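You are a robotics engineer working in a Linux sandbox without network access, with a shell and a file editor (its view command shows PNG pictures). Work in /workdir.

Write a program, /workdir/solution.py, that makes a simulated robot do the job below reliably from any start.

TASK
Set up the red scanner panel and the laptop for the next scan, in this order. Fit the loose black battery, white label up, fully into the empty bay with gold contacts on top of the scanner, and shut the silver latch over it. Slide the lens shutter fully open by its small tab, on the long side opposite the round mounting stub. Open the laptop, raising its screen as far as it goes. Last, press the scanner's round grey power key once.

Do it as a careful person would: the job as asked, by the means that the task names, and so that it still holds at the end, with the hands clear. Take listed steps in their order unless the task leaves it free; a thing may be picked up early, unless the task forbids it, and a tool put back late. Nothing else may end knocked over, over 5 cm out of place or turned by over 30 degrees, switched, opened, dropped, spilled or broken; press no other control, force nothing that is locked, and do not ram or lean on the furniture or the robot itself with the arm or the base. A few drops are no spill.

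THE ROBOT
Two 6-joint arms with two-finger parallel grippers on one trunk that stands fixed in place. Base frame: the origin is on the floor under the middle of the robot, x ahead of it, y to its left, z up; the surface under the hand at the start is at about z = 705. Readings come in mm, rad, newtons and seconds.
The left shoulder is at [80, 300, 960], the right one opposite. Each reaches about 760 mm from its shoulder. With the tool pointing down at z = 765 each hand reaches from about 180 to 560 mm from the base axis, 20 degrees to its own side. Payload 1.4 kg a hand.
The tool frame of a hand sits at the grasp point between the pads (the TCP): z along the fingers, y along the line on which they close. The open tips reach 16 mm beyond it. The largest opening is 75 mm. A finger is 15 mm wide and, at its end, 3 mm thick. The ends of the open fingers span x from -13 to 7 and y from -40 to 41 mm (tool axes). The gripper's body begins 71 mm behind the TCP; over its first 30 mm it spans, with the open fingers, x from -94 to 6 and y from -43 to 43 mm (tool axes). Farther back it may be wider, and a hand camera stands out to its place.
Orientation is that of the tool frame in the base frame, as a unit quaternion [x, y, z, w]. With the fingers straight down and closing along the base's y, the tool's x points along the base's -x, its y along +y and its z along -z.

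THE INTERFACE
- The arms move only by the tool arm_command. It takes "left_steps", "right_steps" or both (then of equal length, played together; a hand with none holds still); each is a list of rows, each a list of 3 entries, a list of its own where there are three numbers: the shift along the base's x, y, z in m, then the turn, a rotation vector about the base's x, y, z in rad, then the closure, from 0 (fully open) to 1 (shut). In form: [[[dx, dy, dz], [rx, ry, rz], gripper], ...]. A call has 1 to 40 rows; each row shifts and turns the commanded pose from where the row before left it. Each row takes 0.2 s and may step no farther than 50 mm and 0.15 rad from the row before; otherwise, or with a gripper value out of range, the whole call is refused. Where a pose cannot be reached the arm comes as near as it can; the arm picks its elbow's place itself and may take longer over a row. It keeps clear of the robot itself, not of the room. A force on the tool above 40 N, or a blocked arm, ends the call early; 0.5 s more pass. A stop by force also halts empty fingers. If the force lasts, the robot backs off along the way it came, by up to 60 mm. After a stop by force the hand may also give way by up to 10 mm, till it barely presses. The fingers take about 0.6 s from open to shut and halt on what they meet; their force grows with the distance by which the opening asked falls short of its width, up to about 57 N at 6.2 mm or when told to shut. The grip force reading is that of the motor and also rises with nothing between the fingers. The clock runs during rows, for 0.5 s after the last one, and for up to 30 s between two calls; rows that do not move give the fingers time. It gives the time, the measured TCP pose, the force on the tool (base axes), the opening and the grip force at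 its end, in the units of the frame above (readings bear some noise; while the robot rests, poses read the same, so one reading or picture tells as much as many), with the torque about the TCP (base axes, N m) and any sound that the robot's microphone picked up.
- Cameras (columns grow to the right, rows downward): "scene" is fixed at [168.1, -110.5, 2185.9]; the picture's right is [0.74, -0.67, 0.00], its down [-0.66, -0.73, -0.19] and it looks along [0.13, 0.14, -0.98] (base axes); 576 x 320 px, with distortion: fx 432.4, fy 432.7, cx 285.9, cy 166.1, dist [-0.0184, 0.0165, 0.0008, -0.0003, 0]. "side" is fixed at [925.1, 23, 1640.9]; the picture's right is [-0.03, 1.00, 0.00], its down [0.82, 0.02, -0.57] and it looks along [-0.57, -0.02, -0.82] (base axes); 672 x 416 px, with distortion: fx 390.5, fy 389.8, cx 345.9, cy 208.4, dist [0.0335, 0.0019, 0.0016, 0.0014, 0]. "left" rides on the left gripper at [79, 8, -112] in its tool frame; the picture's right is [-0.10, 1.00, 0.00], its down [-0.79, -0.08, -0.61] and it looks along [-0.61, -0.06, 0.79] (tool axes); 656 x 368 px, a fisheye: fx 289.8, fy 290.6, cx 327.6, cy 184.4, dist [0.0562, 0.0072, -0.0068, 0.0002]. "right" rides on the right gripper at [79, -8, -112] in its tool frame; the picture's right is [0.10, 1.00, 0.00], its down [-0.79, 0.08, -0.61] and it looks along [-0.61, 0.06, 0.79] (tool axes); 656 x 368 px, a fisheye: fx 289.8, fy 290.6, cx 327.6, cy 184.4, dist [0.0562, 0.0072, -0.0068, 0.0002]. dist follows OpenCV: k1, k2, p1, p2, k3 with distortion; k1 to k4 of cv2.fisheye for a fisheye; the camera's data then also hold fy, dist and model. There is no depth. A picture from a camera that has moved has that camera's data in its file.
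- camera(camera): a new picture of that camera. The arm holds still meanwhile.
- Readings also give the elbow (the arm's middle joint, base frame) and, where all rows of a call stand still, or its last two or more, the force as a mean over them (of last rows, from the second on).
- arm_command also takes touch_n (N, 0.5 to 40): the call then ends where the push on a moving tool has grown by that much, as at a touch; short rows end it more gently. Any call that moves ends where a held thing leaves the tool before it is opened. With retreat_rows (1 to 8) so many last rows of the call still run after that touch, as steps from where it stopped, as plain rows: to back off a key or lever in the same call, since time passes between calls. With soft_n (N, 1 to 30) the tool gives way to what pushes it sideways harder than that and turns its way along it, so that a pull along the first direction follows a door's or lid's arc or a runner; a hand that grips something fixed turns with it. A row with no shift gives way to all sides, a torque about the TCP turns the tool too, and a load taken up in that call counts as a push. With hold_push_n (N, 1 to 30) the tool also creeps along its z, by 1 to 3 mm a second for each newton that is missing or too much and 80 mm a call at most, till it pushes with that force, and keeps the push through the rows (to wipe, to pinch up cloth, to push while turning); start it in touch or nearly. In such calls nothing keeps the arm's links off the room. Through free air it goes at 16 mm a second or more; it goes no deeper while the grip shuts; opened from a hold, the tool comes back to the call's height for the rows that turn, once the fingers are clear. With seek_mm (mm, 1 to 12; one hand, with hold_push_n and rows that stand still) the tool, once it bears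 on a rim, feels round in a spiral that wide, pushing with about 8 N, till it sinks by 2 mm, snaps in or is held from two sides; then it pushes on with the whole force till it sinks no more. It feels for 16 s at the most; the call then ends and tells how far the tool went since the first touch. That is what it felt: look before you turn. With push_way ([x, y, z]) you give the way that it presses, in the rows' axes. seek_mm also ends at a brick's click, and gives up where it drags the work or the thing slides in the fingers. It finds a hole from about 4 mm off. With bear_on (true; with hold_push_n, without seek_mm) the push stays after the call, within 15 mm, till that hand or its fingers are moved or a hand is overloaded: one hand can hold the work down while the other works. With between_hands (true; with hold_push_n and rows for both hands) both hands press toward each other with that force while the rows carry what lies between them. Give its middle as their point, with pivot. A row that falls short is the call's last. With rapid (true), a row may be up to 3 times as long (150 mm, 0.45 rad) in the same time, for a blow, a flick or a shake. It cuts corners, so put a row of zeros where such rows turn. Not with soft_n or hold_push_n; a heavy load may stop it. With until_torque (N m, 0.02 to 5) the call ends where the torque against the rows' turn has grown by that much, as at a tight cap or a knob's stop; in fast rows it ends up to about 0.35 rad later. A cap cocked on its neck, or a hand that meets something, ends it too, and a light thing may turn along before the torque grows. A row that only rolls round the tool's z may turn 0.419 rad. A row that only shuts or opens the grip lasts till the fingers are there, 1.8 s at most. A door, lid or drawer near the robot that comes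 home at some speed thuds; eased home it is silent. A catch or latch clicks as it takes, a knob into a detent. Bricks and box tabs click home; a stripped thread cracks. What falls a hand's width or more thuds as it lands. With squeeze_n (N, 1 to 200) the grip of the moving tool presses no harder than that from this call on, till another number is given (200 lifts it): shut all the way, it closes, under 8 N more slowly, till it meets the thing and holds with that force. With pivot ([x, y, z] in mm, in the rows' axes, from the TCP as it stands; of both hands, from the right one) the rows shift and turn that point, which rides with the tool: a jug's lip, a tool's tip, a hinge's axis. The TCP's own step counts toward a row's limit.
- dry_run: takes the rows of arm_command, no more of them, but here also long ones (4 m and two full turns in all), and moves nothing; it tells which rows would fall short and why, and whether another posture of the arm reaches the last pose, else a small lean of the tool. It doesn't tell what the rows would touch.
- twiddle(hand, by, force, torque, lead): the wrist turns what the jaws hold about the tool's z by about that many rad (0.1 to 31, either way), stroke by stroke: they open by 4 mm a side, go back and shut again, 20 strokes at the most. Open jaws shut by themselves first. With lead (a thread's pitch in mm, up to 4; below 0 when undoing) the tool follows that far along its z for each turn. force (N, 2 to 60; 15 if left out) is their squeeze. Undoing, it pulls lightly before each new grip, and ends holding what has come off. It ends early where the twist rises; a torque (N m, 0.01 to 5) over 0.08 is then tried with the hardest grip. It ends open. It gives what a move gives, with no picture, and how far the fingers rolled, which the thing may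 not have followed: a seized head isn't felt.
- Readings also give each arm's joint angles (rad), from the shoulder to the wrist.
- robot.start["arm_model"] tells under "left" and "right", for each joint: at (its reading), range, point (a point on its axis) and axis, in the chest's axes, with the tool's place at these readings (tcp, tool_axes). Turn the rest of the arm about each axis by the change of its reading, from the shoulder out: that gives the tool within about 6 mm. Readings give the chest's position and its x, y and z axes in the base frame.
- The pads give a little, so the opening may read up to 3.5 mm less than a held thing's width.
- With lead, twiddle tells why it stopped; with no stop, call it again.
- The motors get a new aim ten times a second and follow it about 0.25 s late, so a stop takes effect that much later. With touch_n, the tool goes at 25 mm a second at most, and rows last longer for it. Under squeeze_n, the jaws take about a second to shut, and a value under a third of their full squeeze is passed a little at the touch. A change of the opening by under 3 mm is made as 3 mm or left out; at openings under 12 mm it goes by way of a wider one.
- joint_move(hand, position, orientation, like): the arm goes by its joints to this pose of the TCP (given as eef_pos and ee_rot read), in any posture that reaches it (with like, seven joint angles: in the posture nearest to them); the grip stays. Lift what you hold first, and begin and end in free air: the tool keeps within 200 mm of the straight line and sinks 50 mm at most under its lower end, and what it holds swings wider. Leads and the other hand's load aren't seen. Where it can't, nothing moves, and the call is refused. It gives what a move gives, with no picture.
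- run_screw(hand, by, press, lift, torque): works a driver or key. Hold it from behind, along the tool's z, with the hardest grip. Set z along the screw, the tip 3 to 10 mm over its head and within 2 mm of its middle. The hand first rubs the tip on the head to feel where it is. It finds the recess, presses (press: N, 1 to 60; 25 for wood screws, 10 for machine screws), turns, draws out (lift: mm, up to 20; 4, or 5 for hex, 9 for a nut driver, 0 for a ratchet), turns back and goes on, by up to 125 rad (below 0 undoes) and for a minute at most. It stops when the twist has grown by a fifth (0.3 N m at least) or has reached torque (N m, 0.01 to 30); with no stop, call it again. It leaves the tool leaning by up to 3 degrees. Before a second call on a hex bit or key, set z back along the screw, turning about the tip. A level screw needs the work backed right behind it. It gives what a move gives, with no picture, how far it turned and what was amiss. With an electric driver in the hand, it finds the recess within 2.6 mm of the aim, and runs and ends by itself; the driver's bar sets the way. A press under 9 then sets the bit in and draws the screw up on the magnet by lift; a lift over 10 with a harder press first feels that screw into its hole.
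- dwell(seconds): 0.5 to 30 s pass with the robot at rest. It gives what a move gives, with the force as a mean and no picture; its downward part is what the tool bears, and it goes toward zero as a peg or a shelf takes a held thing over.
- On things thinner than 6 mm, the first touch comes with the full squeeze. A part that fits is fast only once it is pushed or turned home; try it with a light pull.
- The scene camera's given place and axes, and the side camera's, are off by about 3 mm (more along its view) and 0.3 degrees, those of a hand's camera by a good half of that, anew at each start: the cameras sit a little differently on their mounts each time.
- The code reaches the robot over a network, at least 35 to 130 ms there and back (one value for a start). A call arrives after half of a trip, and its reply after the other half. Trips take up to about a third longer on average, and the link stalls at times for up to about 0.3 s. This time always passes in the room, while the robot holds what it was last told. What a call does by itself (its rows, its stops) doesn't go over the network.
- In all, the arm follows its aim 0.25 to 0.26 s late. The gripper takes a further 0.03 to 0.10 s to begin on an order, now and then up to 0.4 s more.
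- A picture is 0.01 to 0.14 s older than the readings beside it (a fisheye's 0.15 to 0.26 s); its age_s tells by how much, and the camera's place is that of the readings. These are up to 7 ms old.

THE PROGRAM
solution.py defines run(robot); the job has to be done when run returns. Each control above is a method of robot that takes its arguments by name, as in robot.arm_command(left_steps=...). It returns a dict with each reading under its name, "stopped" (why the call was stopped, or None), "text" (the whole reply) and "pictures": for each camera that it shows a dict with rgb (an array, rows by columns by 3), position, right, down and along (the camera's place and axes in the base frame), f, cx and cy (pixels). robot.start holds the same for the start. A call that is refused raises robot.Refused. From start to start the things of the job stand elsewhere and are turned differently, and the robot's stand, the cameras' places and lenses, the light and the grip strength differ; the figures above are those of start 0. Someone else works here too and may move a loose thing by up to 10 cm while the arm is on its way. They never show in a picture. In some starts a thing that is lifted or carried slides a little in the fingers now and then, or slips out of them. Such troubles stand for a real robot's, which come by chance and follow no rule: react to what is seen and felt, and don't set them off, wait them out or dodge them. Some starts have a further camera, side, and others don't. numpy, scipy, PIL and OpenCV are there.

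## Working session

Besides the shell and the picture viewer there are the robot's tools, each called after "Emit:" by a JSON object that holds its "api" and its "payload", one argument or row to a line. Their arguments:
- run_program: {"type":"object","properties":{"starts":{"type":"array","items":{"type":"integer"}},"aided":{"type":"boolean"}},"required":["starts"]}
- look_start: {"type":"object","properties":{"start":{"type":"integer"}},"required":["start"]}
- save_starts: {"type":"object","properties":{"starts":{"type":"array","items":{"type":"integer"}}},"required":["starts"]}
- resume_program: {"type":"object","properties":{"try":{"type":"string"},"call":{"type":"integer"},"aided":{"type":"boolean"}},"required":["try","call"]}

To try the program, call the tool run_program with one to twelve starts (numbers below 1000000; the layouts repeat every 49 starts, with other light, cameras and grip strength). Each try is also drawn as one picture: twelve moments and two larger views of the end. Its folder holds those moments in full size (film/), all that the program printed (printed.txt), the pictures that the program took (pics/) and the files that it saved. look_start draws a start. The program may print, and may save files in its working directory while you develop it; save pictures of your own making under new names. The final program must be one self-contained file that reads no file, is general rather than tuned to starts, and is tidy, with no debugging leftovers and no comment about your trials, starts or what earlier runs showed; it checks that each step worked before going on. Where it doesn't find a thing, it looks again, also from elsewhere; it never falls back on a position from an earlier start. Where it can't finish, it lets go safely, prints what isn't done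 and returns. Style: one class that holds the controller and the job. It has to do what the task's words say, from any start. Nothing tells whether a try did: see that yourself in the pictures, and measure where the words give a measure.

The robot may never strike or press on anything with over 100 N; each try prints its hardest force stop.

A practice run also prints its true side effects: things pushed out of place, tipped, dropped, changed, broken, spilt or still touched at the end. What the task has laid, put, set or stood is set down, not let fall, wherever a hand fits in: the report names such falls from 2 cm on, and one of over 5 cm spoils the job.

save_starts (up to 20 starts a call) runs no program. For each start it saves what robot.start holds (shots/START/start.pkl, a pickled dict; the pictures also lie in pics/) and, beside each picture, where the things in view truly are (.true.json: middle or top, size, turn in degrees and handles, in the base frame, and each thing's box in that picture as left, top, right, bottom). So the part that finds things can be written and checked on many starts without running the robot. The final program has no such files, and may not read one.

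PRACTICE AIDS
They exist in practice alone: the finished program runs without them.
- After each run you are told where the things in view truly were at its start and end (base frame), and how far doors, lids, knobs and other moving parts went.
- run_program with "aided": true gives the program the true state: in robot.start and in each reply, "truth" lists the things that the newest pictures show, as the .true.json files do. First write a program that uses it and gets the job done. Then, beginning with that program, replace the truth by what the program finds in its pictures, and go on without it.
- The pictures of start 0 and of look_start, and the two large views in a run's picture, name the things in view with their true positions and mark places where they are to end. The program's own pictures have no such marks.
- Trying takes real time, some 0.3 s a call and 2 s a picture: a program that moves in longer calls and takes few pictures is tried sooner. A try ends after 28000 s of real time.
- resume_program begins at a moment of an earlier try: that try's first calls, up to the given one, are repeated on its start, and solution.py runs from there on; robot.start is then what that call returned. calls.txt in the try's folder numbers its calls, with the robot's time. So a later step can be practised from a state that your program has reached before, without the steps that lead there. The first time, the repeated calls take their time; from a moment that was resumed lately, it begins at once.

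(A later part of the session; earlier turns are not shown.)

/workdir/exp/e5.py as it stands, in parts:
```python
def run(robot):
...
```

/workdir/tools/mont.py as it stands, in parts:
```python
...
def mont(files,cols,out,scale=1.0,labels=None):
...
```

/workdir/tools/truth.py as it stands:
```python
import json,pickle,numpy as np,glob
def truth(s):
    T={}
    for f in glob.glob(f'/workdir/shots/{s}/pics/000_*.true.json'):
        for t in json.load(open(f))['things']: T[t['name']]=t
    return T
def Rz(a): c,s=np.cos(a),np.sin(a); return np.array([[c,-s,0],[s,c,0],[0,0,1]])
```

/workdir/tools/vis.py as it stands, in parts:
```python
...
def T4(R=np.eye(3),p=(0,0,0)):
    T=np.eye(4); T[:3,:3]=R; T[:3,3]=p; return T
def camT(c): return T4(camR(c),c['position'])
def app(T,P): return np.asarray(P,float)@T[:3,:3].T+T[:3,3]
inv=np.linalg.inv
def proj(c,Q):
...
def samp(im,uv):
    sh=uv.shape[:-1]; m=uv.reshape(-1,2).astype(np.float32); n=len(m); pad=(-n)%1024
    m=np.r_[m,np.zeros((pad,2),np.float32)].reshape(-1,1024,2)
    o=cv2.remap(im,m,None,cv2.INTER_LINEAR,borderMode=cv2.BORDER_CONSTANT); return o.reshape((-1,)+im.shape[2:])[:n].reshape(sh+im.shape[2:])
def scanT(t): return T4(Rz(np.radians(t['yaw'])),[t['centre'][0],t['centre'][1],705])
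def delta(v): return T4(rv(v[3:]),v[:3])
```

```bash
cd /workdir/tools
cat > ba.py <<'E'
from vis import *
from scipy.optimize import least_squares
from scipy.sparse import lil_matrix
def seg(a,b,inside,ch,step=6,name=''):
    a,b=np.array(a,float),np.array(b,float); n=step
    t=(np.arange(n)+.5)/n; P=a+t[:,None]*(b-a); d=(b-a)/np.linalg.norm(b-a)
    return dict(P=P,T=np.tile(d,(n,1)),I=np.tile(np.array(inside,float),(n,1)),ch=[ch]*n,name=[name]*n)
def circ(c,r,ch,n=12,name=''):
    a=np.arange(n)*2*np.pi/n; e=np.c_[np.cos(a),np.sin(a),0*a]
    return dict(P=np.array(c)+r*e,T=np.c_[-np.sin(a),np.cos(a),0*a],I=-e,ch=[ch]*n,name=[name]*n)
P0=dict(x0=-22,x1=117,L=160,zt=72,z0=72,kx=-39.6,ky1=-81.9,ky2=-121.9,kz=71,kr=9,gx=-44.6,gy=137,gz=69.3,gp=5.5,gw=1.9,gl=5.5,sx0=-14,sx1=108,sy=150,sr=2.3,sz=72,xr=-23,zr=76,yr=60,cy=0)
def model(p):
    g=type('P',(),p); F=[]
    F.append(seg([g.x0,-150,g.z0],[g.x0,45,g.z0],[1,0,0],'red',24,'in'))
    F.append(seg([g.xr,70,g.zr],[g.xr,148,g.zr],[1,0,0],'red',12,'rim'))
    F.append(seg([g.x1,-152,g.zt],[g.x1,152,g.zt],[-1,0,0],'red',36,'out'))
    for s in(1,-1):
        F.append(seg([-12,s*g.L+g.cy,g.zt],[110,s*g.L+g.cy,g.zt],[0,-s,0],'red',16,'end%d'%s))
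        for x in (g.sx0,g.sx1): F.append(circ([x,s*g.sy+g.cy,g.sz],g.sr,'screw',6,'screw'))
    F.append(circ([g.kx,g.ky1,g.kz],g.kr,'green',12,'green')); F.append(circ([g.kx,g.ky2,g.kz],g.kr,'grey',12,'grey'))
    for k in range(-2,3):
        x=g.gx+k*g.gp
        for s in (1,-1):
            F.append(seg([x-1,g.gy+s*g.gl,g.gz],[x+1,g.gy+s*g.gl,g.gz],[0,-s,0],'gold',1,'gold'))
            if abs(k)==2 and s*k>0: F.append(seg([x+s*g.gw,g.gy-4,g.gz],[x+s*g.gw,g.gy+4,g.gz],[-s,0,0],'gold',3,'gold'))
    return {k:np.concatenate([f[k] for f in F]) for k in F[0]}
def chans(rgb):
    f=cv2.GaussianBlur(rgb.astype(np.float32),(0,0),0.7); R,G,B=f[...,0],f[...,1],f[...,2]
    return dict(red=R-G,green=G-R,grey=(R+G+B)/3,gold=R,screw=-R,lum=(R+G+B)/3)
def gmask(c,E,w):
    m=np.zeros(c['rgb'].shape[:2],np.uint8)
    prof=[(16,-5,2),(6,-13,3.5),(-14,-30,6.5),(-31,-47,14),(-52,-80,23),(-72,-93,25)]
    for s in(1,-1):
        for a,b in zip(prof,prof[1:]):
            Q=[[x,s*(w/2+y),z] for z,x0,t in(a,b) for x in(7,x0) for y in(0,t)]
            cv2.fillConvexPoly(m,cv2.convexHull(np.round(proj(c,app(inv(E),Q))).astype(np.int32)),1)
    for y in range(-48,48,8):
        Q=[[x,yy,z] for x in(7,-60) for yy in(y,y+8) for z in(-63,-110)]
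        cv2.fillConvexPoly(m,cv2.convexHull(np.round(proj(c,app(inv(E),Q))).astype(np.int32)),1)
    yy,xx=np.mgrid[:m.shape[0],:m.shape[1]]; m[np.hypot(xx-c['cx'],yy-c['cy'])>326]=1
    m[:1]=m[-1:]=1; m[:,:1]=m[:,-1:]=1
    return cv2.dilate(m,np.ones((11,11),np.uint8))
def hits(o,P,lo,hi):
    d=P-o; d[np.abs(d)<1e-9]=1e-9; a=(np.array(lo)-o)/d; b=(np.array(hi)-o)/d
    t0=np.minimum(a,b).max(1); t1=np.maximum(a,b).min(1); return (t0<t1)&(t0<0.995)&(t1>0)
def assoc(v,M,rng,only=None):
    c,T=v['c'],v['T']; Ti=inv(T); o=T[:3,3]
    uv=proj(c,app(Ti,M['P'])); t=proj(c,app(Ti,M['P']+.3*M['T']))-uv; t/=np.linalg.norm(t,axis=1)[:,None]
    n=np.c_[-t[:,1],t[:,0]]; ins=proj(c,app(Ti,M['P']+.3*M['I']))-uv; sc=(n*ins).sum(1); n*=-np.sign(sc)[:,None]
    ok=(samp(1-v['m'],uv)>0)&(app(Ti,M['P'])[:,2]>10)&(np.abs(sc)>0.05)
    ok&=~hits(o,M['P'],[-54,44,60],[10,61,120])
    ok&=~((M['name']=='end1')&(o[1]>150))&~((M['name']=='end-1')&(o[1]<-150))
    if only: ok&=np.isin(M['ch'],only)
    s=np.arange(-rng-2,rng+2.1,.5); G=uv[:,None,None]+n[:,None,None]*s[None,:,None,None]+t[:,None,None]*np.array([-1,0,1])[None,None,:,None]
    pr=np.zeros(G.shape[:2],np.float32)
    for ch in set(M['ch']): k=M['ch']==ch; pr[k]=samp(v['ch'][ch],G[k]).mean(2)
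    lum=samp(v['ch']['lum'],G[:,:,1]); free=samp(1-v['m'],G[:,:,1])>0
    g=(pr[:,:-4]-pr[:,4:])*free[:,2:-2]; gn=g/(lum[:,:-4]+lum[:,4:]+20); ss=s[2:-2]
    k=np.argmax(g,1); i=np.arange(len(k)); ok&=(k>0)&(k<len(ss)-1); k=np.clip(k,1,len(ss)-2)
    a,b,d=g[i,k-1],g[i,k],g[i,k+1]; off=ss[k]+.5*.5*(a-d)/np.minimum(a-2*b+d,-1e-6)
    ok&=(gn[i,k]>0.05)&(a>0)&(d>0)
    return ok,uv+n*off[:,None],n
def fitpose(v,M,ranges):
    for rng,only in ranges:
        ok,tg,n=assoc(v,M,rng,only); T0=v['T']; 
        def f(x):
            T=T0@delta(x); D=inv(v['Tp'])@T
            return np.r_[((proj(v['c'],app(inv(T),M['P'][ok]))-tg[ok])*n[ok]).sum(1),D[:3,3]/30,Rot.from_matrix(D[:3,:3]).as_rotvec()/0.1]
        r=least_squares(f,np.zeros(6),loss='cauchy',f_scale=max(rng/6,.5),x_scale=[1,1,1,.01,.01,.01]); v['T']=T0@delta(r.x); v['res']=r.fun[:-6]
def views(run,maxt=1e9):
    L=pickle.load(open(f'/workdir/runs/{run}/log.pkl','rb')); s=int(run.split('start')[1]); S=scanT(truth(s)['red scanner panel']); out=[]; rd=None
    for r in L:
        if 't' in r: rd=r
        for h,c in r['pictures'].items():
            if h not in('left','right') or rd['t']>maxt: continue
            Tt=T4(Rot.from_quat(rd[h+'_ee_rot']).as_matrix(),rd[h+'_eef_pos']); E=inv(Tt)@camT(c); T=inv(S)@camT(c)
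            out.append(dict(c=c,T=T,Tp=T.copy(),E=E,S=S,h=h,rd=rd,run=run,m=gmask(c,E,rd[h+'_width']),ch=chans(c['rgb'])))
    return out
def draw(v,M,k=1):
    im=cv2.resize((255*(v['c']['rgb'][...,::-1]/255.)**.6).astype(np.uint8),None,fx=k,fy=k,interpolation=cv2.INTER_CUBIC)
    ok,tg,n=assoc(v,M,3); uv=proj(v['c'],app(inv(v['T']),M['P']))
    for p,o in zip(uv,ok): cv2.circle(im,tuple(np.round(((p+.5)*k-.5)*8).astype(int).clip(-1e5,1e5).astype(int).tolist()),8,(0,255,0) if o else (255,128,0),-1,cv2.LINE_AA,3)
    return im
if __name__=='__main__':
    from mont import mont
    V=views('004_start10')+views('009_start2')+views('009_start25'); M=model(P0)
    for v in V: fitpose(v,M,[(40,['red','green']),(20,['red','green']),(8,['red','green']),(4,None),(3,None)])
    V=[v for v in V if (np.abs(v['res'])<1.5).sum()>60]; print(len(V))
    free=[k for k in P0 if k not in('kx','ky1','kz','L','yr')]; p=dict(P0)
    for it in range(3):
        M=model(p); A=[assoc(v,M,3) for v in V]; n=[a[0].sum() for a in A]
        def f(x):
            q=dict(p); q.update(zip(free,x[:len(free)])); Pm=model(q)['P']; o=[]
            for i,(v,(ok,tg,nn)) in enumerate(zip(V,A)):
                T=v['T']@delta(x[len(free)+6*i:][:6]); o.append(((proj(v['c'],app(inv(T),Pm[ok]))-tg[ok])*nn[ok]).sum(1))
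            return np.concatenate(o)
        Sp=lil_matrix((sum(n),len(free)+6*len(V))); Sp[:,:len(free)]=1; r0=0
        for i,k in enumerate(n): Sp[r0:r0+k,len(free)+6*i:len(free)+6*i+6]=1; r0+=k
        r=least_squares(f,np.r_[[p[k] for k in free],np.zeros(6*len(V))],jac_sparsity=Sp,loss='cauchy',f_scale=.4,x_scale='jac',max_nfev=25)
        p.update(zip(free,r.x)); 
        for i,v in enumerate(V): v['T']=v['T']@delta(r.x[len(free)+6*i:][:6])
        print({k:round(float(x),2) for k,x in p.items()},np.median(np.abs(r.fun)))
    names=np.concatenate([M['name'][a[0]] for a in A])
    for k in sorted(set(names)): print(k,(names==k).sum(),np.round(np.median(r.fun[names==k]),2),np.round(np.median(np.abs(r.fun[names==k])),2))
    M=model(p); mont([draw(v,M) for v in V[2::6]],3,'/workdir/v/a.png')
    for v in V: v.pop('ch')
    pickle.dump((p,V),open('/workdir/v/ba.pkl','wb'))
E
time python3 ba.py
```

```text
57
{'x0': -22.17, 'x1': 117.16, 'L': 160.0, 'zt': 71.77, 'z0': 70.99, 'kx': -39.6, 'ky1': -81.9, 'ky2': -122.24, 'kz': 71.0, 'kr': 8.86, 'gx': -45.58, 'gy': 137.45, 'gz': 69.62, 'gp': 5.22, 'gw': 1.39, 'gl': 5.13, 'sx0': -11.99, 'sx1': 108.31, 'sy': 148.0, 'sr': 2.33, 'sz': 72.02, 'xr': -22.31, 'zr': 76.37, 'yr': 60.0, 'cy': -0.0} 0.21292547642948764
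{'x0': -22.2, 'x1': 117.33, 'L': 160.0, 'zt': 71.5, 'z0': 70.33, 'kx': -39.6, 'ky1': -81.9, 'ky2': -122.29, 'kz': 71.0, 'kr': 8.88, 'gx': -45.64, 'gy': 137.52, 'gz': 69.95, 'gp': 5.2, 'gw': 1.35, 'gl': 5.14, 'sx0': -11.52, 'sx1': 108.34, 'sy': 147.7, 'sr': 2.31, 'sz': 71.82, 'xr': -22.0, 'zr': 76.13, 'yr': 60.0, 'cy': 0.0} 0.22302960696389384
{'x0': -22.12, 'x1': 117.5, 'L': 160.0, 'zt': 71.22, 'z0': 69.8, 'kx': -39.6, 'ky1': -81.9, 'ky2': -122.28, 'kz': 71.0, 'kr': 8.87, 'gx': -45.64, 'gy': 137.54, 'gz': 70.32, 'gp': 5.21, 'gw': 1.36, 'gl': 5.16, 'sx0': -11.41, 'sx1': 108.5, 'sy': 147.71, 'sr': 2.33, 'sz': 71.49, 'xr': -21.77, 'zr': 75.82, 'yr': 60.0, 'cy': -0.02} 0.2225114129817809
end-1 502 0.02 0.21
end1 432 -0.02 0.18
gold 451 -0.02 0.41
green 517 -0.09 0.51
grey 454 0.08 0.5
in 967 -0.0 0.18
out 1374 -0.0 0.1
rim 333 0.09 0.28
screw 760 -0.05 0.45
real	0m17.884s
user	0m16.269s
sys	0m1.461s
```

View /workdir/v/a.png

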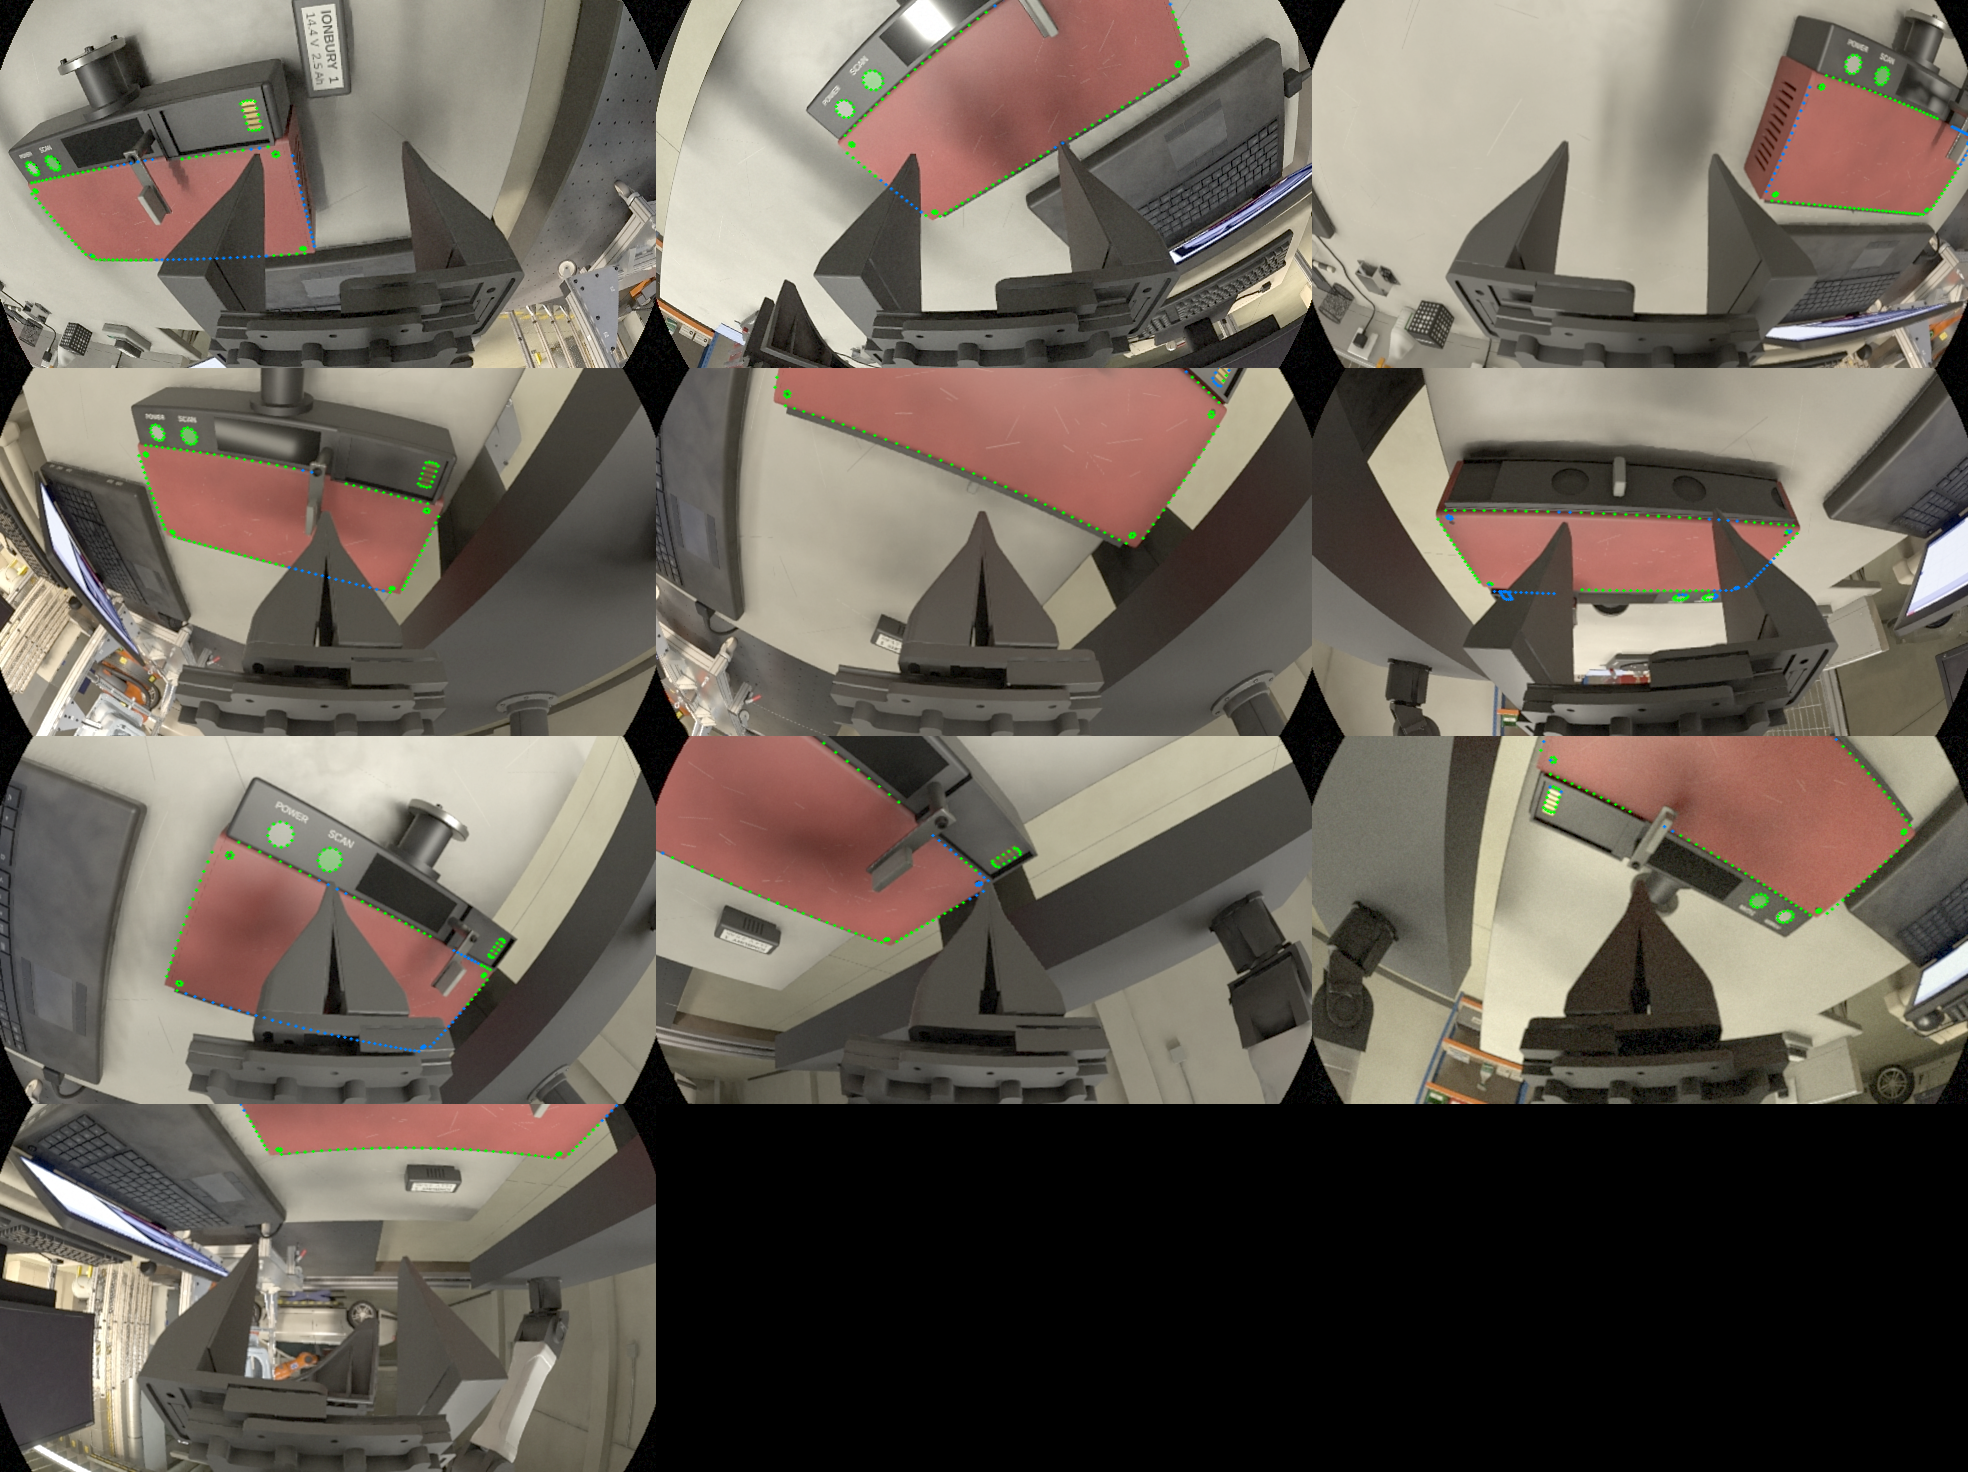

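```bash
cd /workdir; ls; ls tools exp runs; cat tools/kin.py; cat tools/explib.py
```

```text
exp
pics
runs
shots
solution.py
start0
tools
v
exp:
e1.py
e2.py
e3.py
e4.py
e5.py

runs:
004_start10
005_start0
006_start0
007_start0
008_start14
009_start2
009_start25

tools:
ba.py
crop.py
explib.py
kin.py
local.py
mk.sh
mont.py
ortho.py
tab.py
truth.py
vis.py
zoom.py
import numpy as np
from scipy.spatial.transform import Rotation as Rot
LO=np.array([-2.58309,-1.53589,0.03491,-1.53589,0.03491,-2.05949]); HI=np.array([3.01942,2.05949,3.05433,1.53589,3.10669,2.05949])
L1,L2,L3,OFF=264.0,252.2,73.8,0.2403
WT=np.array([44.0,0,166.3])
def rv(v): return Rot.from_rotvec(v).as_matrix()
def Rz(a): c,s=np.cos(a),np.sin(a); return np.array([[c,-s,0],[s,c,0],[0,0,1.]])
def Ry(a): c,s=np.cos(a),np.sin(a); return np.array([[c,0,s],[0,1.,0],[-s,0,c]])
def Rx(a): c,s=np.cos(a),np.sin(a); return np.array([[1.,0,0],[0,c,-s],[0,s,c]])
def fk(hand,q,pts=False):
    s=1 if hand=='left' else -1
    R=Rz(-s*q[0]); sh=np.array([60,300*s,960.])+R@[20,0,0]
    el=sh+R@Ry(q[1])@[0,0,L1]
    wr=el+R@Ry(q[1]+q[2]-OFF)@[0,0,L2]
    R=R@Ry(q[1]+q[2]+q[3]); W=wr+R@[0,0,L3]
    R=R@Rx(-s*(q[4]-np.pi/2))@Rz(-s*q[5])
    p=W+R@WT
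    return (p,R,[sh,el,wr,W]) if pts else (p,R)
def ik(hand,p,R):
    s=1 if hand=='left' else -1
    W=p-R@WT-np.array([60,300*s,960.])
    psi=np.arctan2(W[1],W[0]); M=Rz(-psi)@R; z=M[:,2]
    th=np.arctan2(z[0],z[2])%(2*np.pi)
    a=np.arcsin(np.clip(-z[1],-1,1))
    N=Rx(-a)@Ry(-th)@M
    roll=np.arctan2(N[1,0],N[0,0])
    u=np.hypot(W[0],W[1])-20-L3*np.sin(th); v=W[2]-L3*np.cos(th)
    d=np.hypot(u,v); c=(d*d-L1*L1-L2*L2)/(2*L1*L2)
    if abs(c)>1: return None
    b=np.arccos(c)
    q2=np.arctan2(u,v)-np.arctan2(L2*np.sin(b),L1+L2*np.cos(b))
    q=np.array([-s*psi,q2,b+OFF,th-q2-b-OFF,np.pi/2-s*a,-s*roll])
    return q
def margin(q): return -1 if q is None else float(min((q-LO).min(),(HI-q).min()))
if __name__=='__main__':
    import pickle
    for st in [0,12,36]:
        d=pickle.load(open(f'/workdir/shots/{st}/start.pkl','rb'))
        for h in ['left','right']:
            q=np.delete(d[h+'_joint angles'],2); p,R=fk(h,q)
            print(np.round(p,1),d[h+'_eef_pos'],np.round(Rot.from_matrix(R).as_quat(),3),d[h+'_ee_rot'],np.round(ik(h,p,R)-q,4))
    # check against the arm model at random angles
    m=d['arm_model']
    for h in ['left','right']:
        a=m[h]
        for k in range(3):
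            q=LO*0.4+np.random.rand(6)*(HI-LO)*0.5; q7=np.insert(q,2,0)
            p=np.array(a['tcp']);R=np.array(a['tool_axes']).T
            for j in [6,5,4,3,1,0]:
                Q=rv(np.array(a['axis'][j])*(q7[j]-a['at'][j])); c=np.array(a['point'][j]); p=c+Q@(p-c); R=Q@R
            p2,R2=fk(h,q); print(np.round(p+[0,0,960]-p2,1),np.round(Rot.from_matrix(R@R2.T).as_rotvec(),3))
import pickle
class X:
    def __init__(s,robot):
        s.r=robot; s.last=robot.start; s.log=[robot.start]
        s.cmd={h:s.pose(h) for h in ('left','right')}
        s.g={h:max(0,1-s.last[h+'_width']/75) if s.last[h+'_finger_force']<5 else 1 for h in ('left','right')}
        s.T={t['name']:t for t in robot.start.get('truth',[])}
    def pose(s,h): return np.array(s.last[h+'_eef_pos']),Rot.from_quat(s.last[h+'_ee_rot']).as_matrix()
    def rec(s,r):
        s.last=r if 't' in r else s.last; r['readings']={k:v for k,v in s.last.items() if k not in ('pictures','truth','readings')}; s.log.append(r)
        for t in r.get('truth',[]) or []: s.T[t['name']]=t
        return r
    def show(s,h,tag=''):
        p,R=s.pose(h); c,C=s.cmd[h]; r=s.last
        print(tag,h,'t',r['t'],'pos',np.round(p,1),'err',np.round(p-c,1),'rot',np.round(np.degrees(Rot.from_matrix(R@C.T).as_rotvec()),1),'F',r[h+'_ft_force'],'T',r[h+'_ft_torque'],'w',r[h+'_width'],r[h+'_finger_force'],'stop',r['stopped'])
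    def rows(s,h,p,R,g,step=30,turn=0.12,start=None):
        c,C=start or s.cmd[h]; d=np.array(p)-c; w=Rot.from_matrix(R@C.T).as_rotvec()
        n=max(1,int(np.ceil(np.linalg.norm(d)/step)),int(np.ceil(np.linalg.norm(w)/turn)))
        return [[(d/n/1000).tolist(),(w/n).tolist(),g]]*n
    def go(s,h,p,R=None,g=None,step=30,turn=0.12,still=0,tag='',**kw):
        R=s.cmd[h][1] if R is None else R
        if g is not None: s.g[h]=g
        rows=s.rows(h,p,R,s.g[h],step,turn)+[[[0,0,0],[0,0,0],s.g[h]]]*still
        for i in range(0,len(rows),40):
            r=s.rec(s.r.arm_command(**{h+'_steps':rows[i:i+40]},**kw))
            if r['stopped']: break
        s.cmd[h]=(np.array(p,float),R); s.show(h,tag)
        if r['stopped']: s.cmd[h]=s.pose(h)
        return r
    def pic(s,c):
        r=s.rec(s.r.camera(camera=c)); return r['pictures'][c]
    def save(s,name='log.pkl'): pickle.dump(s.log,open(name,'wb'))
DOWN=np.diag([-1.,1,-1])
def tool(yaw,pitch=0,side=0): return Rz(np.radians(yaw))@Ry(-np.radians(pitch))@Rx(np.radians(side))@DOWN
def goq(x,h,p,R,g=None,quiet=True):
    q0=ik(h,*x.cmd[h]); q1=ik(h,np.array(p,float),R)
    if g is not None: x.g[h]=g
    n=int(np.ceil(np.abs(q1-q0).max()/0.07))+1
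    rows=[]; c,C=x.cmd[h]
    for k in range(1,n+1):
        pp,RR=fk(h,q0+(q1-q0)*k/n); rows+=x.rows(h,pp,RR,x.g[h],45,0.14,(c,C)); c,C=pp,RR
    rows+=[[[0,0,0],[0,0,0],x.g[h]]]
    for i in range(0,len(rows),40):
        r=x.rec(x.r.arm_command(**{h+'_steps':rows[i:i+40]}))
        if r['stopped']: print(r['stopped'])
    x.cmd[h]=(c,C)
    if not quiet: x.show(h)
```

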